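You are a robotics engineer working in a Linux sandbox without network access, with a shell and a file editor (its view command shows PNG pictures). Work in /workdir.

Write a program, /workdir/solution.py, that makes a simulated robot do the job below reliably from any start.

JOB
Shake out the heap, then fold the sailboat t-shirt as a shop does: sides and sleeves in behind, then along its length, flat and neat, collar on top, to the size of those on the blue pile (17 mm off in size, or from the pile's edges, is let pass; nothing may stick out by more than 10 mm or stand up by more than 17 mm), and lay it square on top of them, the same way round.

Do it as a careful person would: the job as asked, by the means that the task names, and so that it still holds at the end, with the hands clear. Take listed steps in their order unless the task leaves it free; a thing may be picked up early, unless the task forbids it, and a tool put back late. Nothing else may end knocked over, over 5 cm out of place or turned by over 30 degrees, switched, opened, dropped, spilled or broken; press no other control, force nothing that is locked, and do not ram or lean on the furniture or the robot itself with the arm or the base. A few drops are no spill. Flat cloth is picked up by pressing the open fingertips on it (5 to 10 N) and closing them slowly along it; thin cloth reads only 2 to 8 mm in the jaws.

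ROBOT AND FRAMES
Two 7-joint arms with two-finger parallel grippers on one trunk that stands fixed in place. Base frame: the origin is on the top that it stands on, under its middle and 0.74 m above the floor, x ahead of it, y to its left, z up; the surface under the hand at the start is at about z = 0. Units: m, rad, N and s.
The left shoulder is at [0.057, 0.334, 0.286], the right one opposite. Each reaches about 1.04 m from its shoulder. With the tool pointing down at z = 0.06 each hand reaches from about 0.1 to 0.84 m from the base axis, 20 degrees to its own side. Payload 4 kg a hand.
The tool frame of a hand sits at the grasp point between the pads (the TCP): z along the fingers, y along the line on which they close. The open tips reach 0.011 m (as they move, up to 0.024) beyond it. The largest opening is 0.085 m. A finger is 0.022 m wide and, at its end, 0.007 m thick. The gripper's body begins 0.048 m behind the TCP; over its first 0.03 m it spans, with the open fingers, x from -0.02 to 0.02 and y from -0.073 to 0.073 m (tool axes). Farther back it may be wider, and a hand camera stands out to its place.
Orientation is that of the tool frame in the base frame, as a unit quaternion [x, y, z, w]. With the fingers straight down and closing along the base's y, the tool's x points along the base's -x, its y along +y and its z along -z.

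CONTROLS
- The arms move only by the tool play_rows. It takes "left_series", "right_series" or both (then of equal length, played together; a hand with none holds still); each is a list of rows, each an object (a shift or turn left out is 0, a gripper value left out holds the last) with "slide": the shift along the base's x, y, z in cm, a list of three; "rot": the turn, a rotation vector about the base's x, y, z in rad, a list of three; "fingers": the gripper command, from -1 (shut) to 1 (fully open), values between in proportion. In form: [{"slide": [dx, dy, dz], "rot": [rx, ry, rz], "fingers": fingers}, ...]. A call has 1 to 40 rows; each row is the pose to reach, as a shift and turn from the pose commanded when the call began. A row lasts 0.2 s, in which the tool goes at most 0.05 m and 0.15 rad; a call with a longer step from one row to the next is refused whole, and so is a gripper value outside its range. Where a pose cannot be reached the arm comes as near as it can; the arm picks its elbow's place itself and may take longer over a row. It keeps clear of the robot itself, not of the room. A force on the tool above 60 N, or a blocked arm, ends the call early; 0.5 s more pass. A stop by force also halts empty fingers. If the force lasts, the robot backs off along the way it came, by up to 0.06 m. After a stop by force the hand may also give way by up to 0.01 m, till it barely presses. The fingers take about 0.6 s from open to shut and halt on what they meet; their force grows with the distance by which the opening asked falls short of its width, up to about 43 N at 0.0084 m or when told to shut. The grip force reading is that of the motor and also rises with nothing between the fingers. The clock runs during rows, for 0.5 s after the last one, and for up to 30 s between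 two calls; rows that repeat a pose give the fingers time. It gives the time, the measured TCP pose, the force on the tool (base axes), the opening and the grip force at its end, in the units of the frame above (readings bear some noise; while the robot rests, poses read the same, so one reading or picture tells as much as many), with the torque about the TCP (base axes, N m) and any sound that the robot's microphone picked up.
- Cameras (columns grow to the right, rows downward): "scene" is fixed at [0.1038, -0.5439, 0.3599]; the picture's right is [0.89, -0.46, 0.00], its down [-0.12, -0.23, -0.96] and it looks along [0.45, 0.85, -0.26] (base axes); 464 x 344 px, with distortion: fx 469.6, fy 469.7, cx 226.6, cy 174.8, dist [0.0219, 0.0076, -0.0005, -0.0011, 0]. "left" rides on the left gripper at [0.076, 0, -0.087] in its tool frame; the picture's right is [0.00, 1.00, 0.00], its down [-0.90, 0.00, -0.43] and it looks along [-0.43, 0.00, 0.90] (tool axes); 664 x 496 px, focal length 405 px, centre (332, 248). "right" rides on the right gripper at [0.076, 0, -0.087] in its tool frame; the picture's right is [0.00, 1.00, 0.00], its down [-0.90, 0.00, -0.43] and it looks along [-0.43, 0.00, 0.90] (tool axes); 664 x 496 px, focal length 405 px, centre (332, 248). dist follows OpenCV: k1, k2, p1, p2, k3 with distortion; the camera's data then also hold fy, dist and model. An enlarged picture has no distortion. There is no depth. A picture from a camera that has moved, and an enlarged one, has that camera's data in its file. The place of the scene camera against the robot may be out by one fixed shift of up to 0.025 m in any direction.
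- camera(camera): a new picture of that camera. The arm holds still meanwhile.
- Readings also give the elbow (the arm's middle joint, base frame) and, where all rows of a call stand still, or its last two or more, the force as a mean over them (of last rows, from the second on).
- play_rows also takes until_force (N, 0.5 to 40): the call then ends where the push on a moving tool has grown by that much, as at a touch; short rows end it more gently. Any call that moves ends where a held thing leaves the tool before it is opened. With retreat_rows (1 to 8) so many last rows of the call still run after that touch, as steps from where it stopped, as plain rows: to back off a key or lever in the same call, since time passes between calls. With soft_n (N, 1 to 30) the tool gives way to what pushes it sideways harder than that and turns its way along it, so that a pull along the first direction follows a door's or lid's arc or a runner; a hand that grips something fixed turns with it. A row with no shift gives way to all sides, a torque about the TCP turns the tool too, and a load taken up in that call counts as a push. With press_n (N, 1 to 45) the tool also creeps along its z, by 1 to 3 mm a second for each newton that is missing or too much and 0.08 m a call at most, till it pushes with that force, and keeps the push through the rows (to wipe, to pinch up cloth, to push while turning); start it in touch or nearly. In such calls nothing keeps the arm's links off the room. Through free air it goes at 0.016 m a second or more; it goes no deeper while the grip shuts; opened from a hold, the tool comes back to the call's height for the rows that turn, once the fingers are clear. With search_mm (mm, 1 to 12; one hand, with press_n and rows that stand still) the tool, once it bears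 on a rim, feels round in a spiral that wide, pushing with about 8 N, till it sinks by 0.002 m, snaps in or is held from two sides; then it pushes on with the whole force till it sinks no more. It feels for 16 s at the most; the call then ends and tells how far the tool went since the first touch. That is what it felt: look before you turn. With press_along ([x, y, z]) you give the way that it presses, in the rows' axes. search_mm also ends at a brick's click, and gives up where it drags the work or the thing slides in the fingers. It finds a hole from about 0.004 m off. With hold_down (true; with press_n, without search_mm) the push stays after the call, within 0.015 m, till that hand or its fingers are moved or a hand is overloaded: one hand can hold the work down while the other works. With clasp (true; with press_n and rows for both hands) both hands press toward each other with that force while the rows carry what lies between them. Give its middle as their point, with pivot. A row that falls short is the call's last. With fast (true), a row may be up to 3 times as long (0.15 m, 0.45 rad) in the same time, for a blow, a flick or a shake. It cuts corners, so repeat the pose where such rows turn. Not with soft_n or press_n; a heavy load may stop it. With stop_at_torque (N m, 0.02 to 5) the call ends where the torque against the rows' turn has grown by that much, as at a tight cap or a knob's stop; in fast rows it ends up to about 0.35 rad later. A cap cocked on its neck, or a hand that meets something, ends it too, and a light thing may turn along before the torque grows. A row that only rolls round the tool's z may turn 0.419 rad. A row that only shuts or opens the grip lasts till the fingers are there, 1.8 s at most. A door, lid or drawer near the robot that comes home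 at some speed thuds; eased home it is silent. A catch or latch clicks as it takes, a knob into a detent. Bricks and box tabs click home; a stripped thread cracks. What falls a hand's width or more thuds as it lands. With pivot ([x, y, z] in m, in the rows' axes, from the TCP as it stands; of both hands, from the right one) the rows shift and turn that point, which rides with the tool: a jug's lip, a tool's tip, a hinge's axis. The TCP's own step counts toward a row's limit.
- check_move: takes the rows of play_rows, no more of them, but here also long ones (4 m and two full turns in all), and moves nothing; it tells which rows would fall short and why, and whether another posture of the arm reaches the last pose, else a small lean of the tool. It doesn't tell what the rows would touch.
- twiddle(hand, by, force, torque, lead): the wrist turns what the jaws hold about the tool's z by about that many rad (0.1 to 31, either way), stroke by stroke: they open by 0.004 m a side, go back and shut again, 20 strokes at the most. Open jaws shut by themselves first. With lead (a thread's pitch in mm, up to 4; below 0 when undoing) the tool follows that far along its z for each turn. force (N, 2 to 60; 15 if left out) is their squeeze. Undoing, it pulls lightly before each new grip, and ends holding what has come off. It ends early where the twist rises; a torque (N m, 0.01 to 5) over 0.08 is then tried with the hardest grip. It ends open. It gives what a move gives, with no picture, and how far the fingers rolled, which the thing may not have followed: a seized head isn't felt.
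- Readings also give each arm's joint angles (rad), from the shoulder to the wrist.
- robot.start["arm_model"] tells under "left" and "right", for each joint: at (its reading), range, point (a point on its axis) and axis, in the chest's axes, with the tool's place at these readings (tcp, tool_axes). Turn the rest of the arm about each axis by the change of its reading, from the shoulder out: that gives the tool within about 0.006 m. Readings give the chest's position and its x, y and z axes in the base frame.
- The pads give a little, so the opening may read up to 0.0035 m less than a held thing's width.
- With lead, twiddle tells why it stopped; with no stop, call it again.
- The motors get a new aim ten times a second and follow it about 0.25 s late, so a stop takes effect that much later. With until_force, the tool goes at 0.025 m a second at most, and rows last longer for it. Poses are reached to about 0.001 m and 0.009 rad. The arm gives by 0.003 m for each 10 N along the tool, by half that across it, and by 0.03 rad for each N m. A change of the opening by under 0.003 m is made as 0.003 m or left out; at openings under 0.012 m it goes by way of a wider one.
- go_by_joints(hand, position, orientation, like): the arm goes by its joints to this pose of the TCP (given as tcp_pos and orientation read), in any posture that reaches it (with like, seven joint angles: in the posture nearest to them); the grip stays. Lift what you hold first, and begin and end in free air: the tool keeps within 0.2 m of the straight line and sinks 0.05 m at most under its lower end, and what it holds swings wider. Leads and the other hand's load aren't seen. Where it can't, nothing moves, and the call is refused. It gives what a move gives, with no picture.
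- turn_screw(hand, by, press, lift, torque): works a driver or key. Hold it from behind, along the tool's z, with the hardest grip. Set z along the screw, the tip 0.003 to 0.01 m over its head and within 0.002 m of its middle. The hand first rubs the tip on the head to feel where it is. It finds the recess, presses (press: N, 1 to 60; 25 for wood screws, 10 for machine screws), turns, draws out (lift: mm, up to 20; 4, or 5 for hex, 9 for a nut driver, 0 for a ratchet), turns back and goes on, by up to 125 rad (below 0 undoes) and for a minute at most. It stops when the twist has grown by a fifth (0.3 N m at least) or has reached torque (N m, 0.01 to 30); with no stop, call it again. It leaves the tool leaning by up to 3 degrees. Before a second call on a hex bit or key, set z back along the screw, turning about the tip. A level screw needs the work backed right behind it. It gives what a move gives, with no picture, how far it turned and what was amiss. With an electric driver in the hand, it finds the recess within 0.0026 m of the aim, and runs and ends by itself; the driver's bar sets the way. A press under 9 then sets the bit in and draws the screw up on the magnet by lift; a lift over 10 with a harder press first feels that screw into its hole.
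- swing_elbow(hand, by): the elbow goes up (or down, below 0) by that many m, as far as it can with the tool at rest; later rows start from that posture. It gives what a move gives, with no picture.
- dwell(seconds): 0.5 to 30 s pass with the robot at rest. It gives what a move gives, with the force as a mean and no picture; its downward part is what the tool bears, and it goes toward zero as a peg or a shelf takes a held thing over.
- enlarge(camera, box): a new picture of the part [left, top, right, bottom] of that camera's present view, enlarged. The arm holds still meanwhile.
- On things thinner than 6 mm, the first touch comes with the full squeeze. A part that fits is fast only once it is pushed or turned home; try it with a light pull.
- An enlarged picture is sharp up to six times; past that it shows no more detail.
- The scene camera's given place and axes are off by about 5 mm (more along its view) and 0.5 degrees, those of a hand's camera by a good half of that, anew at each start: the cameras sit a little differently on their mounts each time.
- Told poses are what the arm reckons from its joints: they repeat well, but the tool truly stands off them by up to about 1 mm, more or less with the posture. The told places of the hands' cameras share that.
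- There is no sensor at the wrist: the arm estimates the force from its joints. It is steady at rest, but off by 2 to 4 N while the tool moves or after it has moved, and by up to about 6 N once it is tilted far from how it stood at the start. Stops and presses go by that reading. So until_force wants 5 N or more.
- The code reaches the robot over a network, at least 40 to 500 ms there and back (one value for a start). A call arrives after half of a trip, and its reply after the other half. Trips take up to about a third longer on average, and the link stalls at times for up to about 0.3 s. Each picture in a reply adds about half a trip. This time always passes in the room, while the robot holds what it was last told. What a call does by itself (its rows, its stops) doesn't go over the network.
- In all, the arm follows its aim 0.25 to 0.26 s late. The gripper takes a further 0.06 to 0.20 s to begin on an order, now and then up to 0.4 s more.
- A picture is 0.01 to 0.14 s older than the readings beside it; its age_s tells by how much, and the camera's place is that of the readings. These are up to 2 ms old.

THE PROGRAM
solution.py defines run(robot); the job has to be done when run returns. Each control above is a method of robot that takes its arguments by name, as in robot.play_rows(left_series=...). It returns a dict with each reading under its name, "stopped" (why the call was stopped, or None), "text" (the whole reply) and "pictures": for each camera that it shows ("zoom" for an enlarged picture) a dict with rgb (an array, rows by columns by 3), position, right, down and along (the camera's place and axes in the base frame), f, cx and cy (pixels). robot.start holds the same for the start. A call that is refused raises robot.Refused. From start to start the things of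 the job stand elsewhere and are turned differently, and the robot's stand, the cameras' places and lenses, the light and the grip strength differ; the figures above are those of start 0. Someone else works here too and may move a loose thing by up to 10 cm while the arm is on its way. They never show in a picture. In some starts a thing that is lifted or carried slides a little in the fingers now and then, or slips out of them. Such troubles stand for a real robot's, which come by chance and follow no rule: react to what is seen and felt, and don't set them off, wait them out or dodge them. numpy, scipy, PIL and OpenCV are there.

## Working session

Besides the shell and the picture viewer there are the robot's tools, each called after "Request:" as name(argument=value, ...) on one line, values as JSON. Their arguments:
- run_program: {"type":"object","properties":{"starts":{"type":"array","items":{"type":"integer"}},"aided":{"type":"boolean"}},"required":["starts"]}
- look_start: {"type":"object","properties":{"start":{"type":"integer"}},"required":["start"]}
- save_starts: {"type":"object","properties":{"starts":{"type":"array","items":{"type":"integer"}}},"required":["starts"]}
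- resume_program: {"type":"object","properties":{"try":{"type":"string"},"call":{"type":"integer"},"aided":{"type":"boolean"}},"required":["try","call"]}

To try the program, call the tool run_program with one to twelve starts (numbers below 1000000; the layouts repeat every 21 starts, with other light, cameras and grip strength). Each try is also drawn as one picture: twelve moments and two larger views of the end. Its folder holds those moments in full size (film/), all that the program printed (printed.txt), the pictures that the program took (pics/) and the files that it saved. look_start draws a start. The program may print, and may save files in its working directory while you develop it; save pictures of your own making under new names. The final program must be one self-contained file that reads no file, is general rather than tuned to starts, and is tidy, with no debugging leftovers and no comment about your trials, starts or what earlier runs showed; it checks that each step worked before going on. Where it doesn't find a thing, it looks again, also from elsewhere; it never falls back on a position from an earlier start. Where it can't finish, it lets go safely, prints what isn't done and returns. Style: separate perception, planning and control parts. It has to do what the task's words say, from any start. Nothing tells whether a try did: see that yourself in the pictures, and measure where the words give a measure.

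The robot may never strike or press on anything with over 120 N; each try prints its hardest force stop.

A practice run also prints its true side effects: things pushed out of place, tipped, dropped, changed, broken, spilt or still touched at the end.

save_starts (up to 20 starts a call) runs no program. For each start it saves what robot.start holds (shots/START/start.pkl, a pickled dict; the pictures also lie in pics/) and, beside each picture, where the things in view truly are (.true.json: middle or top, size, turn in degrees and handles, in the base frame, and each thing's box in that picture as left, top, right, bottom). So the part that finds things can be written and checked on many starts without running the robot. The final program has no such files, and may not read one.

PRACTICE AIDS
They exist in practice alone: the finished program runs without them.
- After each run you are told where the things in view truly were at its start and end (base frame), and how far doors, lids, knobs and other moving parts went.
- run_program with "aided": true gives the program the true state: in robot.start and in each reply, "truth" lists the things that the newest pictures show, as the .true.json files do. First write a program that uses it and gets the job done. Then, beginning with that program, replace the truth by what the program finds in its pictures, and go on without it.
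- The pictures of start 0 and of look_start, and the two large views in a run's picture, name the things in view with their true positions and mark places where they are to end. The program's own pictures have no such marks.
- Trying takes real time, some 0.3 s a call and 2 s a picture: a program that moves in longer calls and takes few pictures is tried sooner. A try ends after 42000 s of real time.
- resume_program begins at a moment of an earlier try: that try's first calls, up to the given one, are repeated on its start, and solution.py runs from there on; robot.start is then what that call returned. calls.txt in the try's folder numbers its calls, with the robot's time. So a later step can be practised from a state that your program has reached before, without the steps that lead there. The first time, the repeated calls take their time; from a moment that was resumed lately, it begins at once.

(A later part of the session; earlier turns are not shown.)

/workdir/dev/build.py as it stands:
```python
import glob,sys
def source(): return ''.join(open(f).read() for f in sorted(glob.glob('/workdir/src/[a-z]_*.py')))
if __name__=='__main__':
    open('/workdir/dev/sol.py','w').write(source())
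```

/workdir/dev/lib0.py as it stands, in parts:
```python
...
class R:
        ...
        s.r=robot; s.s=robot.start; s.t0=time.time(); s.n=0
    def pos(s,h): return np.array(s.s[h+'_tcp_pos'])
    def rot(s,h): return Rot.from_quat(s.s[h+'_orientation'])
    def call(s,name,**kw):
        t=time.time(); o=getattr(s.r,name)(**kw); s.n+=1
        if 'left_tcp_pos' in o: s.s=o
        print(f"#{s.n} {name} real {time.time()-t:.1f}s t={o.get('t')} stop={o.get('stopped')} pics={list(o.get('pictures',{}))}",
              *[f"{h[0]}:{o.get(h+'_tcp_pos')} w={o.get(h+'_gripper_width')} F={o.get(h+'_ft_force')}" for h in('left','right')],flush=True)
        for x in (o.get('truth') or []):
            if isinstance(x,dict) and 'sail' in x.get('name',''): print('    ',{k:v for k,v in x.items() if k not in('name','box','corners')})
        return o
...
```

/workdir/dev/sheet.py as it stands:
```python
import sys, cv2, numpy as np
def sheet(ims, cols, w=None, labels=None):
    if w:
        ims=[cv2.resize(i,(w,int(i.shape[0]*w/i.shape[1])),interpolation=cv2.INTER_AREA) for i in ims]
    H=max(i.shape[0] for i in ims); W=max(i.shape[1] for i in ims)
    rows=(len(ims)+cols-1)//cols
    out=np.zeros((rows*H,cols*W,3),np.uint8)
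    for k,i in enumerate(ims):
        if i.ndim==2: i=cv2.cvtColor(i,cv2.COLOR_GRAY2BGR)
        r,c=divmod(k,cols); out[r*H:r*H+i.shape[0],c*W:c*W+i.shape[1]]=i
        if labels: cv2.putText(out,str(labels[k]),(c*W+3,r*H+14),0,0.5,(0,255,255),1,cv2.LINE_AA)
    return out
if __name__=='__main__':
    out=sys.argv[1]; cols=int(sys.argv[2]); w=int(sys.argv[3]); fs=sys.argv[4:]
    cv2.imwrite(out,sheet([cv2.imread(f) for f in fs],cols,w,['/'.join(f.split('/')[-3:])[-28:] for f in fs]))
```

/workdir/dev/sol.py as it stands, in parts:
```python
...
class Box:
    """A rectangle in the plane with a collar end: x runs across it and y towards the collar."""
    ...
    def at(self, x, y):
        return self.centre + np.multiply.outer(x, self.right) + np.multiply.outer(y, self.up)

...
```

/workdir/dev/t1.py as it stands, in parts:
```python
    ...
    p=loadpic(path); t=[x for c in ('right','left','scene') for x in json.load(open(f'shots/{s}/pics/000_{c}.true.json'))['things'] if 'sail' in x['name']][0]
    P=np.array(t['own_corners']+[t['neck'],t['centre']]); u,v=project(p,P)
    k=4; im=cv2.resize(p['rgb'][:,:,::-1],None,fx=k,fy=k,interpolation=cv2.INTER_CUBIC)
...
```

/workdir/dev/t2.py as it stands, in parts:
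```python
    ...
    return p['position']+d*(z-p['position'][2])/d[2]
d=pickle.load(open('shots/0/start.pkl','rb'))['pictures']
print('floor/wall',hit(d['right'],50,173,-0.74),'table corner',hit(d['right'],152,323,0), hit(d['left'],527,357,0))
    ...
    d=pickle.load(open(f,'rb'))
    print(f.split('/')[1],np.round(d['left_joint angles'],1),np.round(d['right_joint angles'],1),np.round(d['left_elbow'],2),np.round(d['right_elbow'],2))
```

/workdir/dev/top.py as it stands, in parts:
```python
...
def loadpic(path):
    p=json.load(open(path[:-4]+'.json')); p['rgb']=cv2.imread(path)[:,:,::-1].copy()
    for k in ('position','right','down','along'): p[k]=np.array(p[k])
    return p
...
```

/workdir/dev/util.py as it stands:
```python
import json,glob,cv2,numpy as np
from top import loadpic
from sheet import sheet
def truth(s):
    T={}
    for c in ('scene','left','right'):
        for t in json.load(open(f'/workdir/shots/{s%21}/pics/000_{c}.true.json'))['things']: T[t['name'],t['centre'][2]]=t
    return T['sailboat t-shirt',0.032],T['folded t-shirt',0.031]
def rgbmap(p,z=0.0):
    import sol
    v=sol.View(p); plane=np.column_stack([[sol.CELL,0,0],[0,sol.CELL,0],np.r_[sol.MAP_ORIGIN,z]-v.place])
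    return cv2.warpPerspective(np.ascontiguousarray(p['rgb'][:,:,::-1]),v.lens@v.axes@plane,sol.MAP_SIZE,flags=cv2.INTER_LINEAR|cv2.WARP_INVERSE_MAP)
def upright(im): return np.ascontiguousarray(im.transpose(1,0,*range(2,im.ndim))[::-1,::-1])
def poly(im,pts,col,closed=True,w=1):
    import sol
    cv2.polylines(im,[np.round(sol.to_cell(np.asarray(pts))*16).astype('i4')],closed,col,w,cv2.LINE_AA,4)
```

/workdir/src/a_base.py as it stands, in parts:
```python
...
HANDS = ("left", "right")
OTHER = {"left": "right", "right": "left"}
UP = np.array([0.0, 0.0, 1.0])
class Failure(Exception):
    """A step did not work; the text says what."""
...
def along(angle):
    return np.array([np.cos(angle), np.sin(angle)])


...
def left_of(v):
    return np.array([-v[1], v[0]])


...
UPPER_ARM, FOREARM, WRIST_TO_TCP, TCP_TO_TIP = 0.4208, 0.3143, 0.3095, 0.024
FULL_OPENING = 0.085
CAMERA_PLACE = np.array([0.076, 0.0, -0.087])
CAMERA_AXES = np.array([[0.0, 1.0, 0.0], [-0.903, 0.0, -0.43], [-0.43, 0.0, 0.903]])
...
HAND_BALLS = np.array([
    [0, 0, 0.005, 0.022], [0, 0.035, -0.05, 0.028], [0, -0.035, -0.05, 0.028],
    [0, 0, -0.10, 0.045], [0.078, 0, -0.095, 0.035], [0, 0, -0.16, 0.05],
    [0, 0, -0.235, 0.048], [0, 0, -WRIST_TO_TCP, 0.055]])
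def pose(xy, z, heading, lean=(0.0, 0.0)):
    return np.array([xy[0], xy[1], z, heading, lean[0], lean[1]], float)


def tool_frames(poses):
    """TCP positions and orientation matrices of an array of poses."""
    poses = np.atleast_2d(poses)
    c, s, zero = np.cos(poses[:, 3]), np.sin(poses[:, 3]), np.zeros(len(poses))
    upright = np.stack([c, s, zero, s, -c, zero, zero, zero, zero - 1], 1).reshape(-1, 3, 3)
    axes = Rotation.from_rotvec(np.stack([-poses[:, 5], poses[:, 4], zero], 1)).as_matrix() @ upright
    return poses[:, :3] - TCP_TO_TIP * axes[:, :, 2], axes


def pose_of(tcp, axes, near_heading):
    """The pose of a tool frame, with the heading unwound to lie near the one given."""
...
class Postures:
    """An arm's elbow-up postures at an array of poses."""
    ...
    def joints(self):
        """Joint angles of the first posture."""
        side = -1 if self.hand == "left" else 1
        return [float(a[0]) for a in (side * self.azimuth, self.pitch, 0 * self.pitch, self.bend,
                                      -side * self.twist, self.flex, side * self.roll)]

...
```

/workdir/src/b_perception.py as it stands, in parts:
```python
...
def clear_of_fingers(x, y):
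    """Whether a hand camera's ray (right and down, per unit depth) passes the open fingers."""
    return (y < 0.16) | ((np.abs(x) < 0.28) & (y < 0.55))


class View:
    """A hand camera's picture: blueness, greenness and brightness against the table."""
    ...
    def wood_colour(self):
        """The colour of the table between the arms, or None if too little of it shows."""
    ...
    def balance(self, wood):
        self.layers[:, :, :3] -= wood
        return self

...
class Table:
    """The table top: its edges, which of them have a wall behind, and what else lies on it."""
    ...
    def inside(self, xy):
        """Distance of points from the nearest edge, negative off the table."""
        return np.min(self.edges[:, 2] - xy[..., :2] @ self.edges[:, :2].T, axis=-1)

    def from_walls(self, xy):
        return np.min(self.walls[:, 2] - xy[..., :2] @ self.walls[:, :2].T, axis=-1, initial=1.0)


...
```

View /workdir/view/top.png

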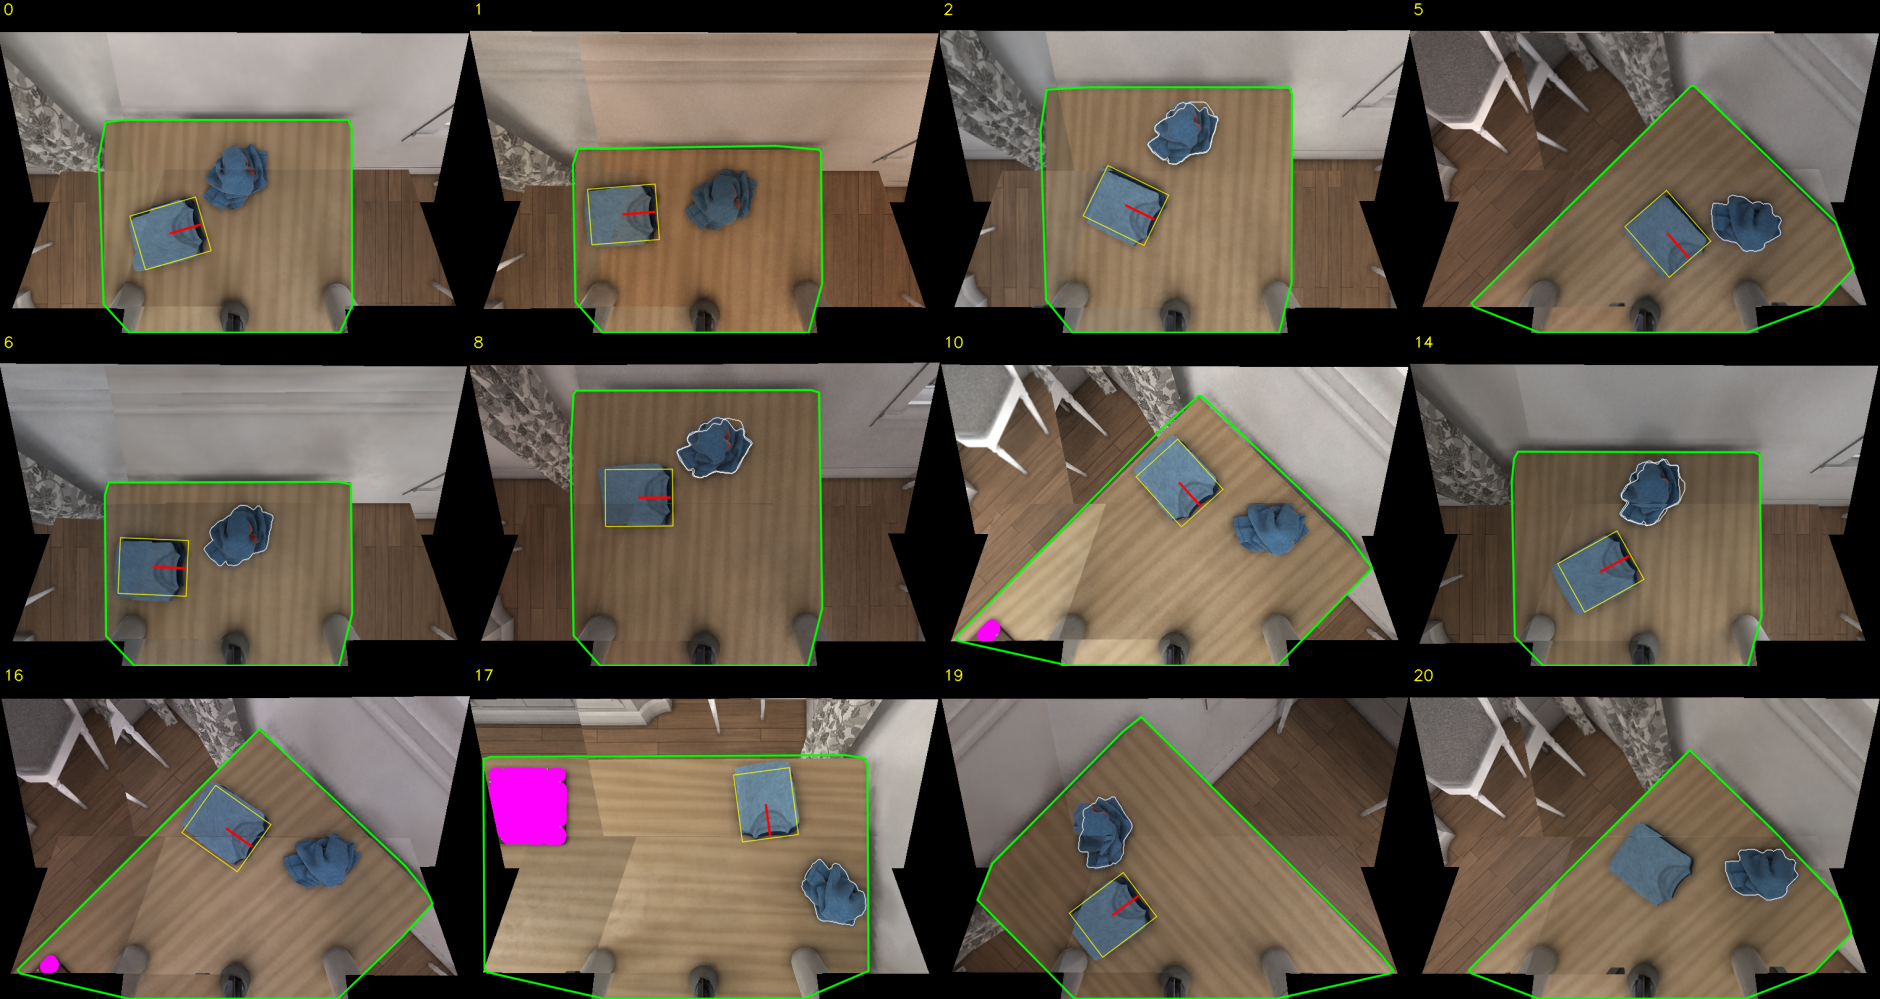

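```bash
cd /workdir; cat > src/c_space.py <<'EOF'


# ----------------------------------------------------------------------------
# Planning: free space, ways through it, and places to look from
#
# A path is an array of poses; a move is a dict of equally long paths by hand.
# ----------------------------------------------------------------------------

POSTS = np.array([[0.06, 0.33, 0.055, 0.34], [0.06, -0.33, 0.055, 0.34], [-0.01, 0.0, 0.05, 0.9]])  # x, y, radius, top
PARK = {"left": pose([0.22, 0.20], 0.40, -0.6), "right": pose([0.22, -0.20], 0.40, 0.6)}
SIGHT_TILT = 0.26  # from the fingers to the middle of what the hand camera sees past them


def raised(poses, dz):
    return poses + np.array([0, 0, dz, 0, 0, 0])


def turned(poses, angle):
    return poses + np.array([0, 0, 0, angle, 0, 0])


def in_steps(move, step, turn):
    """The move cut into rows no longer than step (m) and turn (rad), and each row's place along the old paths."""
    counts = 1
    for path in move.values():
        change = np.diff(path, axis=0)
        angles = np.abs(change[:, 3]) + np.linalg.norm(change[:, 4:], axis=1)
        lengths = np.linalg.norm(change[:, :3], axis=1) + TCP_TO_TIP * np.linalg.norm(change[:, 4:], axis=1)
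        counts = np.maximum(counts, np.ceil(np.maximum(lengths / step, angles / turn)).astype(int))
    places = np.concatenate([k + np.arange(1, n + 1) / n for k, n in enumerate(counts)])
    knots = np.arange(len(counts) + 1)
    return {hand: np.column_stack([np.interp(places, knots, column) for column in np.transpose(path)])
            for hand, path in move.items()}, places


def arm_gap(one, other):
    """The room between two arms' balls, pose by pose."""
    (a, a_radii), (b, b_radii) = one, other
    return (np.linalg.norm(a[:, :, None] - b[:, None], axis=-1) - a_radii[:, None] - b_radii).min((1, 2))


class Space:
    """Tells how much room the arms have among the table, the walls, the pile and the robot itself."""

    def __init__(self):
        self.table = None
        self.pile = None

    def room(self, hand, poses):
        """Room to spare at each pose (negative where it won't do), and the arm's balls."""
        arm = Postures(hand, poses)
        centres, radii = arm.balls()
        n = len(HAND_BALLS)
        beside = np.linalg.norm(centres[:, :n, None, :2] - POSTS[:, :2], axis=-1) - POSTS[:, 2]
        posts = np.maximum(beside, centres[:, :n, None, 2] - POSTS[:, 3]).min(-1) - radii[:n]
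        room = [arm.slack, posts.min(1), (centres[:, 1:n, 2] - radii[1:n]).min(1) + 0.01]
        if self.table is not None:
            room.append((self.table.from_walls(centres) - radii).min(1) + 0.005)
            room.append(self.table.inside(centres[:, :n]).min(1) + 0.08)
        if self.pile is not None:
            apart = np.maximum(self.pile.distance(centres[:, 1:n]) - 0.01, centres[:, 1:n, 2] - self.pile.height - 0.01)
            room.append((apart - radii[1:n]).min(1) + 0.01)
        return np.min(room, axis=0), (centres, radii)

    def move_room(self, move):
        rooms, balls = zip(*(self.room(hand, path) for hand, path in move.items()))
        least = min(room.min() for room in rooms)
        return least if len(balls) == 1 else min(least, arm_gap(*balls).min())

    def with_best_headings(self, move, liking=None):
        """The move with each gripper put round the better way (it grips alike after a half turn), and its room."""
        options = {}
        for hand, path in move.items():
            roll = Postures(hand, path).roll
            middle = np.round(-(roll.max() + roll.min()) / 2 / np.pi)
            options[hand] = []
            for halves in (middle - 1, middle, middle + 1):
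                if np.abs(roll + halves * np.pi).max() < 3.3 or halves == middle:
                    option = turned(path, halves * np.pi)
                    room, balls = self.room(hand, option)
                    bonus = -0.001 * np.abs(roll + halves * np.pi).max() + (liking(option) if liking else 0)
                    options[hand].append((option, room.min(), balls, bonus))
        best = None
        for choice in itertools.product(*options.values()):
            room = min(option[1] for option in choice)
            if len(choice) == 2:
                room = min(room, arm_gap(choice[0][2], choice[1][2]).min())
            merit = min(room, 0.02) + (sum(option[3] for option in choice) if room > 0 else 0)
            if best is None or merit > best[0]:
                best = merit, {hand: option[0] for hand, option in zip(move, choice)}, room
        return best[1], best[2]

    def way(self, now, goal, lowest):
        """A move of both empty hands from one pair of poses to another, crossing no lower than lowest."""
        def route(hand, height, by_park):
            a, b = now[hand], goal[hand]
            if np.allclose(a, b, atol=0.004):
                return np.array([a] * 5)
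            first, last = raised(a, max(0, height - a[2])), raised(b, max(0, height - b[2]))
            return np.array([a, first, PARK[hand] if by_park else (first + last) / 2, last, b])

        best = None
        for parks in ((), ("left",), ("right",), HANDS):
            for height in (lowest, lowest + 0.08, lowest + 0.2):
                routes = {hand: route(hand, height, hand in parks) for hand in HANDS}
                for waits in (None, *HANDS):
                    timing = {hand: [0, 1, 2, 3, 4] if waits is None else
                              [0, 1, 1, 1, 2, 3, 4] if hand == waits else [0, 1, 2, 3, 3, 3, 4] for hand in HANDS}
                    move = {hand: routes[hand][timing[hand]] for hand in HANDS}
                    rows, places = in_steps(move, 0.04, 0.2)
                    crossing = (places >= 1) & (places <= places[-1] - 1)
                    room = self.move_room({hand: path[crossing] for hand, path in rows.items()})
                    if room >= 0:
                        return move, room
                    if best is None or room > best[1]:
                        best = move, room
        return best

    def lookouts(self, hand, points, now, height):
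        """Poses from which the hand's camera sees the points, best first, with the camera's places."""
        target = (points.min(0) + points.max(0)) / 2
        offsets = [np.zeros(2)] + [r * along(a) for r in (0.1, 0.2, 0.3, 0.42) for a in np.arange(8) * np.pi / 4]
        grid = np.array([[*(target[:2] + offset), height + rise, heading] for offset in offsets
                         for rise in (0.0, 0.07, 0.14) for heading in np.arange(-4, 4) * np.pi / 4])
        place = grid[:, :3]
        aim = target - place
        slant = np.arctan2(np.linalg.norm(aim[:, :2], axis=1), -aim[:, 2])
        lean = -SIGHT_TILT * along(grid[:, 3]).T - aim[:, :2] * (slant / (np.linalg.norm(aim[:, :2], axis=1) + 1e-9))[:, None]
        poses = np.column_stack([grid, lean])
        tcp, axes = tool_frames(poses)
        poses[:, :3] += place - (tcp + axes @ CAMERA_PLACE)
        poses[:, 3] -= 2 * np.pi * np.round(Postures(hand, poses).roll / (2 * np.pi))
        room, (centres, radii) = self.room(hand, poses)
        rays = (points[None] - place[:, None]) @ axes @ CAMERA_AXES.T
        x, y = rays[..., 0] / rays[..., 2], rays[..., 1] / rays[..., 2]
        missed = 1 - ((np.abs(x) < 0.76) & (y > -0.57) & clear_of_fingers(x * 1.05, y + 0.02)).mean(1)
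        cost = (10 * missed + slant + 1.5 * (place[:, 2] - height) + 0.04 * np.abs(poses[:, 3] - now[3])
                + 0.1 * np.linalg.norm(poses[:, 4:], axis=1))
        order = [k for k in np.argsort(cost) if room[k] > 0.012]
        return [(cost[k], poses[k], place[k], (centres[k:k + 1], radii)) for k in order]

    def viewpoints(self, points, now, height, pair):
        """Poses for both hands to look at the points, and the hands that look (two, apart, if pair), best first."""
        def hides(place, balls):
            centres, radii = balls[0][0], balls[1]
            rays = points - place
            share = np.clip((centres - place) @ rays.T / (rays ** 2).sum(1), 0, 1)
            distance = np.linalg.norm(place + share[..., None] * rays - centres[:, None], axis=-1)
            return (distance < radii[:, None] + 0.015).any()

        lookouts = {hand: self.lookouts(hand, points, now[hand], height) for hand in HANDS}
        ranked = sorted(((item, hand) for hand in HANDS for item in lookouts[hand][:40]), key=lambda e: e[0][0])
        for (_, first, place, balls), hand in ranked:
            other = OTHER[hand]
            if pair:
                for _, second, there, its_balls in lookouts[other][:250]:
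                    if (np.linalg.norm(there[:2] - place[:2]) > 0.19 and arm_gap(balls, its_balls)[0] > 0.03
                            and not hides(place, its_balls) and not hides(there, balls)):
                        return {hand: first, other: second}, [hand, other]
            else:
                for rest in (now[other], PARK[other]):
                    its_balls = Postures(other, rest).balls()
                    if rest[2] > 0.15 and arm_gap(balls, its_balls)[0] > 0.03 and not hides(place, its_balls):
                        return {hand: first, other: rest}, [hand]
        raise Failure("no place to look from was found")
EOF
cat > src/e_control.py <<'EOF'


# ----------------------------------------------------------------------------
# Control
# ----------------------------------------------------------------------------

PRESS = 7.0
EMPTY_JAWS = 0.0015


def tip_drop(opening):
    """How much higher the fingertips stand at this opening than when shut."""
    return 0.057 * (1 - np.sqrt(1 - ((opening / 2 - 0.005) / 0.057) ** 2))


class Arms:
    """Moves the two hands and takes their pictures."""

    def __init__(self, robot, space):
        self.robot, self.space = robot, space
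        self.wood = {}
        self.pose = {}
        self.read(robot.start)

    def read(self, reply):
        self.reply = reply
        for hand in HANDS:
            tcp = np.array(reply[f"{hand}_tcp_pos"], float)
            axes = Rotation.from_quat(reply[f"{hand}_orientation"]).as_matrix()
            self.pose[hand] = pose_of(tcp, axes, 0.0)
            roll = reply[f"{hand}_joint angles"][6] * (-1 if hand == "left" else 1)
            self.pose[hand][3] += 2 * np.pi * np.round((roll - Postures(hand, self.pose[hand]).roll[0]) / (2 * np.pi))

    def jaws(self, hand):
        return self.reply[f"{hand}_gripper_width"]

    def holds(self, hand):
        return EMPTY_JAWS < self.jaws(hand)

    def play(self, rows, openings=None, **options):
        """One call that plays rows of poses; openings has a width (or None) for each row."""
        series = {}
        for hand, path in rows.items():
            (tcp,), (axes,) = tool_frames(self.pose[hand])
            tcps, frames = tool_frames(path)
            turns = Rotation.from_matrix(frames @ axes.T).as_rotvec()
            series[f"{hand}_series"] = [{"slide": (100 * (p - tcp)).tolist(), "rot": r.tolist()}
                                        for p, r in zip(tcps, turns)]
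            for row, width in zip(series[f"{hand}_series"], [] if openings is None else openings):
                if width is not None:
                    row["fingers"] = float(np.clip(2 * width / FULL_OPENING - 1, -1, 1))
        self.read(self.robot.play_rows(**series, **options))

    def follow(self, move, step=0.04, turn=0.14, openings=None):
        """Goes along a move from the present poses; openings has a width (or None) for each of its poses."""
        rows, places = in_steps({hand: np.vstack([self.pose[hand], path]) for hand, path in move.items()}, step, turn)
        widths = [None if openings is None else openings[int(np.ceil(place - 1e-9)) - 1] for place in places]
        options = {"fast": True} if step > 0.048 or turn > 0.148 else {}
        for first in range(0, len(places), 40):
            part = {hand: path[first:first + 40] for hand, path in rows.items()}
            self.play(part, widths[first:first + 40], **options)
            short = max(np.linalg.norm(self.pose[hand][:3] - path[-1, :3]) for hand, path in part.items())
            if self.reply["stopped"] or short > 0.02:
                raise Failure(f"a move ended short by {short:.3f} m ({self.reply['stopped'] or 'out of reach'})")

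    def travel(self, goal, opening, lowest):
        """Brings the empty hands to poses in free air; a hand without one keeps out of the way."""
        best = None
        for idle in (self.pose, PARK):
            move, room = self.space.way(self.pose, {hand: goal.get(hand, idle[hand]) for hand in HANDS}, lowest)
            if best is None or room > best[1]:
                best = move, room
            if room >= 0 or len(goal) == 2:
                break
        move, room = best
        if room < -0.03:
            raise Failure("no free way for the arms was found")
        moving = np.max([np.abs(np.diff(path, axis=0)).max(1) for path in move.values()], axis=0) > 0.003
        moving[-1] = True
        self.follow({hand: path[1:][moving] for hand, path in move.items()}, 0.08, 0.3, [opening] * moving.sum())

    def take_posture(self, hand, goal):
        """Goes by the joints, to end with the elbow up and the wrist unwound."""
        arm = Postures(hand, goal)
        self.read(self.robot.go_by_joints(hand=hand, position=arm.tcp[0].tolist(), like=arm.joints(),
                                          orientation=Rotation.from_matrix(arm.axes[0]).as_quat().tolist()))

    def posture_error(self, hand):
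        """How far the shoulder's joints are from the elbow-up posture (rad)."""
        planned = Postures(hand, self.pose[hand]).joints()
        return float(np.abs(np.subtract(self.reply[f"{hand}_joint angles"][:3], planned[:3])).max())

    def picture(self, hand, points=None):
        """A View from a hand's camera; with points, enlarged to the part that holds them."""
        if points is None:
            return View(self.robot.camera(camera=hand)["pictures"][hand])
        camera = self.robot.start["pictures"][hand]
        (tcp,), (axes,) = tool_frames(self.pose[hand])
        rays = (points - tcp - axes @ CAMERA_PLACE) @ axes @ CAMERA_AXES.T
        pixels = camera["f"] * rays[:, :2] / rays[:, 2:] + [camera["cx"], camera["cy"]]
        size = np.array(camera["rgb"].shape[1::-1])
        half = size / 2 * min(1.0, np.max((np.ptp(pixels, axis=0) + 16) / size))
        middle = np.clip((pixels.min(0) + pixels.max(0)) / 2, half, size - half)
        box = [int(round(v)) for v in (*(middle - half), *(middle + half))]
        return View(self.robot.enlarge(camera=hand, box=box)["pictures"]["zoom"])

    def look(self, points, height=0.5, pair=False, lowest=0.15):
        """Views of the points from above: one, or two from places apart."""
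        goal, hands = self.space.viewpoints(points, self.pose, height, pair)
        self.travel(goal, FULL_OPENING, lowest)
        return [self.picture(hand, points).balance(self.wood[hand]) for hand in hands]

    def pinch(self, grips, opening, sweeps=None):
        """Presses the open fingertips on the cloth and shuts them slowly, so as to end at the grips' poses.

        With a sweep (a level unit vector) the finger on that side stays where it is, and the other comes to it.
        """
        widths = np.r_[opening, opening, np.linspace(opening, 0, 6), 0]
        shifts = {hand: np.outer((widths - 0.008).clip(0) / 2, np.r_[-sweeps[hand] if sweeps else np.zeros(2), 0, 0, 0, 0])
                  for hand in grips}
        touch = {hand: raised(grip + shifts[hand][0], -tip_drop(opening)) for hand, grip in grips.items()}
        self.follow({hand: np.array([raised(p, 0.015), p]) for hand, p in touch.items()}, 0.045)
        self.play({hand: self.pose[hand] + shifts[hand] - shifts[hand][0] for hand in grips}, widths, press_n=PRESS)

    def release(self, hands, opening=0.03, away=0.06):
        """Opens the fingers, the lower one staying where it is, and draws the hands back along their fingers."""
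        move = {}
        for hand in hands:
            here = self.pose[hand]
            axes = tool_frames(here)[1][0]
            upper = axes[:, 1] * np.clip(axes[2, 1] / 0.3, -1, 1) * (opening - self.jaws(hand)) / 2
            shifts = [upper / 2, upper, upper - 0.015 * axes[:, 2], upper - 0.04 * axes[:, 2] + 0.004 * UP,
                      upper - 0.04 * axes[:, 2] + away * UP]
            move[hand] = here + np.pad(shifts, ((0, 0), (0, 3)))
        self.follow(move, 0.045, openings=[opening] + [None] * 4)
EOF
sed -i '1i import itertools\n' src/a_base.py
cat > dev/mock.py <<'EOF'
"""Kinematic stand-in for the robot: no cloth physics; renders a flat scene."""
import pickle, numpy as np, cv2, sol
from scipy.spatial.transform import Rotation as Rot
import util
class Refused(Exception): pass
class Mock:
    Refused=Refused
    def __init__(s,start,table,verbose=False):
        s.start=pickle.load(open(f'/workdir/shots/{start}/start.pkl','rb')); s.table=table; s.verbose=verbose
        s.shirt,s.pile=util.truth(start); s.t=0; s.log=[]
        s.p={h:np.array(s.start[h+'_tcp_pos']) for h in sol.HANDS}; s.R={h:Rot.from_quat(s.start[h+'_orientation']) for h in sol.HANDS}
        s.roll={h:s.start[h+'_joint angles'][6]*(-1 if h=='left' else 1) for h in sol.HANDS}; s.w={h:0.085 for h in sol.HANDS}
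        c=np.array(s.shirt['own_corners']); s.polys=[(np.array([c[2][:2]+(c[2]-c[3])[:2]*0.1,s.shirt['neck'][:2],c[3][:2]+(c[3]-c[2])[:2]*0.1,c[0][:2]]),(65,110,150))]
        s.start['truth']=[s.shirt,s.pile]; s.hook=None; s.worst=1
    def arm(s,h):
        P=sol.pose_of(s.p[h],s.R[h].as_matrix(),0); a=sol.Postures(h,P); P[3]+=2*np.pi*np.round((s.roll[h]-a.roll[0])/2/np.pi); a=sol.Postures(h,P); s.roll[h]=a.roll[0]; return a
    def reply(s,**k):
        o={'stopped':None,'text':'','t':round(s.t,1),'pictures':{},'truth':[s.shirt,s.pile]}
        for h in sol.HANDS:
            a=s.arm(h); o.update({h+'_tcp_pos':s.p[h].tolist(),h+'_orientation':s.R[h].as_quat().tolist(),h+'_joint angles':a.joints(),h+'_gripper_width':max(s.w[h],0.005),h+'_ft_force':[0,0,0],h+'_elbow':a.elbow[0].tolist(),h+'_gripper_force':10})
        o.update(k); return o
    def play_rows(s,left_series=None,right_series=None,fast=False,**k):
        ser={h:r for h,r in zip(sol.HANDS,(left_series,right_series)) if r}; n=len(next(iter(ser.values())))
        assert 1<=n<=40 and all(len(r)==n for r in ser.values()); assert not(fast and 'press_n' in k)
        import json; json.dumps(ser)
        p0,R0=dict(s.p),dict(s.R); m=3 if fast else 1; w0=dict(s.w)
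        for i in range(n):
            for h,rows in ser.items():
                p=p0[h]+np.array(rows[i].get('slide',[0,0,0]))/100; R=Rot.from_rotvec(rows[i].get('rot',[0,0,0]))*R0[h]
                if np.linalg.norm(p-s.p[h])>0.05*m or (R*s.R[h].inv()).magnitude()>0.15*m: raise AssertionError(f'row {i} too long {np.linalg.norm(p-s.p[h])} {(R*s.R[h].inv()).magnitude()}')
                s.p[h],s.R[h]=p,R
                if 'fingers' in rows[i]: s.w[h]=(rows[i]['fingers']+1)/2*0.085
            A={h:s.arm(h) for h in sol.HANDS}; g=min(sol.arm_gap(A['left'].balls(),A['right'].balls())[0],*[A[h].slack[0] for h in ser])
            s.worst=min(s.worst,g)
            if g<-0.01 and s.verbose: print('  MOCK tight',round(g,3),i,{h:(np.round(s.p[h],2),round(A[h].slack[0],3)) for h in A})
        s.t+=n*0.2+0.7
        if s.hook: s.hook(s,w0)
        return s.reply()
    def go_by_joints(s,hand,position,orientation,like):
        s.p[hand]=np.array(position); s.R[hand]=Rot.from_quat(orientation); s.roll[hand]=like[6]*(-1 if hand=='left' else 1); s.t+=10; return s.reply()
    def dwell(s,seconds): s.t+=seconds; return s.reply()
    def render(s,h,f,cx,cy):
        A=s.R[h].as_matrix(); ax=sol.CAMERA_AXES@A.T; pos=s.p[h]+A@sol.CAMERA_PLACE
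        im=np.zeros((496,664,3),'u1'); im[:]=(120,85,65)
        def fill(P,z,col):
            P=np.asarray(P); P=np.concatenate([np.linspace(a,b,30) for a,b in zip(P,np.roll(P,-1,0))]); d=(np.c_[P,np.full(len(P),z)]-pos)@ax.T; d=d[d[:,2]>0.03]
            if len(d)>2: cv2.fillPoly(im,[np.round((d[:,:2]/d[:,2:]*f+[cx,cy])*16).astype('i4')],col,cv2.LINE_AA,4)
        for w in s.table.walls:
            n=w[:2]; t=sol.left_of(n); o=n*w[2]; fill([o+t,o-t,o-t+n*0.5,o+t+n*0.5],0,(160,160,160))
        fill(s.table.corners,0,(165,135,103))
        b=sol.Box(s.pile['centre'][:2],np.radians(s.pile['yaw']+90),0.18,0.22)
        fill(b.at(np.array([-.088,.088,.09,.06,.05,0,-.05,-.06,-.09]),np.array([-.11,-.11,.088,.098,.11,.1,.11,.098,.088])),0.031,(110,145,160))
        for P,col,*z in s.polys: fill(P,z[0] if z else 0.004,col)
        return {'rgb':im,'position':pos,'right':ax[0],'down':ax[1],'along':ax[2],'f':f,'cx':cx,'cy':cy}
    def camera(s,camera): s.t+=0.3; return {'pictures':{camera:s.render(camera,404.7,332,248)},'truth':[s.shirt,s.pile]}
    def enlarge(s,camera,box):
        assert box[0]>=0 and box[1]>=0 and box[2]<=664 and box[3]<=496,box
        k=664/(box[2]-box[0]); s.t+=0.3; return {'pictures':{'zoom':s.render(camera,404.7*k,(332-box[0])*k,(248-box[1])*k)},'truth':[s.shirt,s.pile]}
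def table_of(s):
    import glob
    fs=sorted(glob.glob(f'/workdir/runs/00[67]_start{s%21}/pics/*.png'))[3:7]
    vs=[sol.View(util.loadpic(f)) for f in fs]; wood=[vs[2].wood_colour(),vs[3].wood_colour()]
    return sol.Table([v.balance(wood[i%2]) for i,v in enumerate(vs)])
EOF
cat > dev/logger.py <<'EOF'
import sys,time,os,numpy as np
class Logged:
    """Wraps the robot: logs each call to log.txt and keeps the newest truth."""
    def __init__(s,robot):
        s._r=robot; s.start=robot.start; s.Refused=robot.Refused; s.truth=robot.start.get('truth'); s.n=0
    def shirt(s): return s._shirt
    def __getattr__(s,name):
        def call(**k):
            t=time.time(); s.n+=1
            try: o=getattr(s._r,name)(**k)
            except Exception as e: print(f'#{s.n} {name} REFUSED {e}',flush=True); raise
            for x in o.get('truth') or []:
                if 'sail' in x['name']: s._shirt=x
            opts={a:b for a,b in k.items() if not a.endswith('series') and a not in('position','orientation','like')}
            rows=len(k.get('left_series') or k.get('right_series') or [])
            line=f"#{s.n} {name} n={rows} {opts} real={time.time()-t:.0f} t={o.get('t')}"
            if 'left_tcp_pos' in o:
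                for h in('left','right'):
                    if h+'_series' in k or k.get('hand')==h: line+=f" {h[0]}:{np.round(o[h+'_tcp_pos'],3).tolist()} w={o[h+'_gripper_width']:.4f} g={o[h+'_gripper_force']} F={o[h+'_ft_force']} q={np.round(o[h+'_joint angles'],1).tolist()}"
                extra=[l for l in o['text'].split('\n') if l and not l.startswith(('t:','left_','right_','chest','left joints','right joints'))]
                if extra: line+=' !! '+' / '.join(extra)
            print(line,flush=True)
            return o
        return call
EOF
python3 dev/build.py
```

```text
(no output)
```

```bash
cd /workdir && ls -la . src dev runs && cat src/a_base.py
```

```text
.:
total 44
drwxr-xr-x 10 agent agent 4096 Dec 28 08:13 .
drwxr-xr-x 22 root  root  4096 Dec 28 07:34 ..
drwx------  3 agent agent 4096 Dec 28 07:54 .config
drwxr-xr-x  3 agent agent 4096 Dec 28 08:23 dev
drwxr-xr-x  2 agent agent 4096 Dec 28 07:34 pics
drwxr-xr-x 20 agent agent 4096 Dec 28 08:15 runs
drwxr-xr-x 32 agent agent 4096 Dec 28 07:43 shots
-rw-r--r--  1 agent agent 1722 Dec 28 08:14 solution.py
drwxr-xr-x  3 agent agent 4096 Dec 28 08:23 src
drwxr-xr-x  3 agent agent 4096 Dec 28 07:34 start0
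drwxr-xr-x  2 agent agent 4096 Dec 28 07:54 view

dev:
total 112
drwxr-xr-x  3 agent agent  4096 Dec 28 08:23 .
drwxr-xr-x 10 agent agent  4096 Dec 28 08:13 ..
drwxr-xr-x  2 agent agent  4096 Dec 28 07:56 __pycache__
-rw-r--r--  1 agent agent   192 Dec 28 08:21 build.py
-rw-r--r--  1 agent agent  3253 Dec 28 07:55 lib0.py
-rw-r--r--  1 agent agent  1483 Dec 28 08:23 logger.py
-rw-r--r--  1 agent agent  4803 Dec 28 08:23 mock.py
-rw-r--r--  1 agent agent   822 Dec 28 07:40 sheet.py
-rw-r--r--  1 agent agent 34659 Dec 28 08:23 sol.py
-rw-r--r--  1 agent agent   980 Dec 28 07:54 t1.py
-rw-r--r--  1 agent agent   621 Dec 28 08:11 t2.py
-rw-r--r--  1 agent agent   792 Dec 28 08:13 t3.py
-rw-r--r--  1 agent agent   543 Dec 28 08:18 t4.py
-rw-r--r--  1 agent agent   627 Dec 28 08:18 t5.py
-rw-r--r--  1 agent agent  1325 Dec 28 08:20 t6.py
-rw-r--r--  1 agent agent   985 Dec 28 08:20 t7.py
-rw-r--r--  1 agent agent  1146 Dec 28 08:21 t8.py
-rw-r--r--  1 agent agent  1613 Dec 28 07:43 top.py
-rw-r--r--  1 agent agent   875 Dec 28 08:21 util.py

runs:
total 80
drwxr-xr-x 20 agent agent 4096 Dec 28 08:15 .
drwxr-xr-x 10 agent agent 4096 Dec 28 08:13 ..
drwxr-xr-x  3 agent agent 4096 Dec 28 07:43 003_start5
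drwxr-xr-x  4 agent agent 4096 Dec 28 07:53 004_start0
drwxr-xr-x  4 agent agent 4096 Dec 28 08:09 005_start12
drwxr-xr-x  4 agent agent 4096 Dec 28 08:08 005_start15
drwxr-xr-x  4 agent agent 4096 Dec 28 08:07 005_start18
drwxr-xr-x  4 agent agent 4096 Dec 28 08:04 005_start8
drwxr-xr-x  4 agent agent 4096 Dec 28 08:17 006_start0
drwxr-xr-x  4 agent agent 4096 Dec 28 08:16 006_start1
drwxr-xr-x  4 agent agent 4096 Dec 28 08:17 006_start10
drwxr-xr-x  4 agent agent 4096 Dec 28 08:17 006_start14
drwxr-xr-x  4 agent agent 4096 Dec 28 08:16 006_start16
drwxr-xr-x  4 agent agent 4096 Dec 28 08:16 006_start17
drwxr-xr-x  4 agent agent 4096 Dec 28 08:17 006_start19
drwxr-xr-x  4 agent agent 4096 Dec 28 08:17 006_start2
drwxr-xr-x  4 agent agent 4096 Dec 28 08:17 006_start20
drwxr-xr-x  4 agent agent 4096 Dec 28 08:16 006_start5
drwxr-xr-x  4 agent agent 4096 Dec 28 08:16 006_start6
drwxr-xr-x  4 agent agent 4096 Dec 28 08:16 006_start8

src:
total 56
drwxr-xr-x  3 agent agent  4096 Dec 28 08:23 .
drwxr-xr-x 10 agent agent  4096 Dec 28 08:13 ..
drwxr-xr-x  2 agent agent  4096 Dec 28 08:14 __pycache__
-rw-r--r--  1 agent agent  5358 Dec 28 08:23 a_base.py
-rw-r--r--  1 agent agent 12833 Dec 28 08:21 b_perception.py
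-rw-r--r--  1 agent agent  9203 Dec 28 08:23 c_space.py
-rw-r--r--  1 agent agent  7265 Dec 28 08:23 e_control.py
import itertools

import cv2
import numpy as np
from scipy import ndimage, optimize
from scipy.spatial.transform import Rotation

HANDS = ("left", "right")
OTHER = {"left": "right", "right": "left"}
UP = np.array([0.0, 0.0, 1.0])


class Failure(Exception):
    """A step did not work; the text says what."""


def unit(v):
    v = np.asarray(v, float)
    return v / max(np.linalg.norm(v), 1e-9)


def along(angle):
    return np.array([np.cos(angle), np.sin(angle)])


def bearing(v):
    return float(np.arctan2(v[1], v[0]))


def left_of(v):
    return np.array([-v[1], v[0]])


def wrap(angle):
    return (angle + np.pi) % (2 * np.pi) - np.pi


# ----------------------------------------------------------------------------
# The robot's geometry
#
# A hand's pose is [x, y, z, heading, lean x, lean y]: the place of the shut
# fingertips, the direction in which the hand camera stands out, and the tilt
# (rad) that moves the wrist that way from straight above the tips.
# ----------------------------------------------------------------------------

SHOULDER = {"left": np.array([0.06, 0.33, 0.286]), "right": np.array([0.06, -0.33, 0.286])}
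UPPER_ARM, FOREARM, WRIST_TO_TCP, TCP_TO_TIP = 0.4208, 0.3143, 0.3095, 0.024
FULL_OPENING = 0.085
CAMERA_PLACE = np.array([0.076, 0.0, -0.087])
CAMERA_AXES = np.array([[0.0, 1.0, 0.0], [-0.903, 0.0, -0.43], [-0.43, 0.0, 0.903]])
# Balls that cover a hand: x, y, z in the tool frame, and radius.
HAND_BALLS = np.array([
    [0, 0, 0.005, 0.022], [0, 0.035, -0.05, 0.028], [0, -0.035, -0.05, 0.028],
    [0, 0, -0.10, 0.045], [0.078, 0, -0.095, 0.035], [0, 0, -0.16, 0.05],
    [0, 0, -0.235, 0.048], [0, 0, -WRIST_TO_TCP, 0.055]])


def pose(xy, z, heading, lean=(0.0, 0.0)):
    return np.array([xy[0], xy[1], z, heading, lean[0], lean[1]], float)


def tool_frames(poses):
    """TCP positions and orientation matrices of an array of poses."""
    poses = np.atleast_2d(poses)
    c, s, zero = np.cos(poses[:, 3]), np.sin(poses[:, 3]), np.zeros(len(poses))
    upright = np.stack([c, s, zero, s, -c, zero, zero, zero, zero - 1], 1).reshape(-1, 3, 3)
    axes = Rotation.from_rotvec(np.stack([-poses[:, 5], poses[:, 4], zero], 1)).as_matrix() @ upright
    return poses[:, :3] - TCP_TO_TIP * axes[:, :, 2], axes


def pose_of(tcp, axes, near_heading):
    """The pose of a tool frame, with the heading unwound to lie near the one given."""
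    back = -axes[:, 2]
    lean = unit(back[:2]) * np.arccos(np.clip(back[2], -1, 1))
    x_axis = Rotation.from_rotvec([lean[1], -lean[0], 0]).apply(axes[:, 0])
    heading = near_heading + wrap(bearing(x_axis) - near_heading)
    return np.r_[tcp + TCP_TO_TIP * axes[:, 2], heading, lean]


class Postures:
    """An arm's elbow-up postures at an array of poses."""

    def __init__(self, hand, poses):
        poses = np.atleast_2d(poses)
        self.hand, shoulder = hand, SHOULDER[hand]
        self.tcp, self.axes = tool_frames(poses)
        self.wrist = self.tcp - WRIST_TO_TCP * self.axes[:, :, 2]
        reach = self.wrist - shoulder
        span = np.linalg.norm(reach, axis=1)
        self.azimuth = np.arctan2(reach[:, 1], reach[:, 0])
        out = np.stack([np.cos(self.azimuth), np.sin(self.azimuth), 0 * span], 1)
        spread = np.arccos(np.clip((UPPER_ARM ** 2 + span ** 2 - FOREARM ** 2) / (2 * UPPER_ARM * span), -1, 1))
        self.pitch = np.arccos(reach[:, 2] / span) - spread
        self.bend = np.arccos(np.clip((span ** 2 - UPPER_ARM ** 2 - FOREARM ** 2) / (2 * UPPER_ARM * FOREARM), -1, 1))
        self.elbow = shoulder + UPPER_ARM * (np.sin(self.pitch)[:, None] * out + np.cos(self.pitch)[:, None] * UP)
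        slope = (self.pitch + self.bend)[:, None]
        across = np.cross(UP, out)
        forearm = np.stack([np.cos(slope) * out - np.sin(slope) * UP, across,
                            np.sin(slope) * out + np.cos(slope) * UP], 1)
        local = forearm @ self.axes
        self.twist = np.arctan2(local[:, 1, 2], local[:, 0, 2])
        self.flex = np.arccos(np.clip(local[:, 2, 2], -1, 1))
        plain_roll = poses[:, 3] - self.azimuth
        self.roll = plain_roll + wrap(np.arctan2(local[:, 2, 1], local[:, 2, 0]) - plain_roll)
        # Room left to the nearest limit, in metres; a radian counts as 0.2 m.
        self.slack = np.min([span - 0.25, 0.724 - span, 0.2 * (2.0 - self.flex), 0.2 * (self.flex - 0.2),
                             0.2 * (2.85 - np.abs(self.roll)), 0.2 * (2.4 - np.abs(self.azimuth)),
                             0.2 * (2.0 - np.abs(self.twist))], axis=0)

    def joints(self):
        """Joint angles of the first posture."""
        side = -1 if self.hand == "left" else 1
        return [float(a[0]) for a in (side * self.azimuth, self.pitch, 0 * self.pitch, self.bend,
                                      -side * self.twist, self.flex, side * self.roll)]

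    def balls(self):
        """Centres (pose, ball, xyz) and radii of balls that cover the hand, then the arm."""
        hand = self.tcp[:, None] + np.einsum("nij,kj->nki", self.axes, HAND_BALLS[:, :3])
        shoulder = SHOULDER[self.hand]
        arm = [self.wrist + t * (self.elbow - self.wrist) for t in (0.25, 0.5, 0.75, 1.0)]
        arm += [shoulder + t * (self.elbow - shoulder) for t in (0.75, 0.5, 0.25)]
        return np.concatenate([hand, np.stack(arm, 1)], 1), np.r_[HAND_BALLS[:, 3], [0.055] * len(arm)]
```

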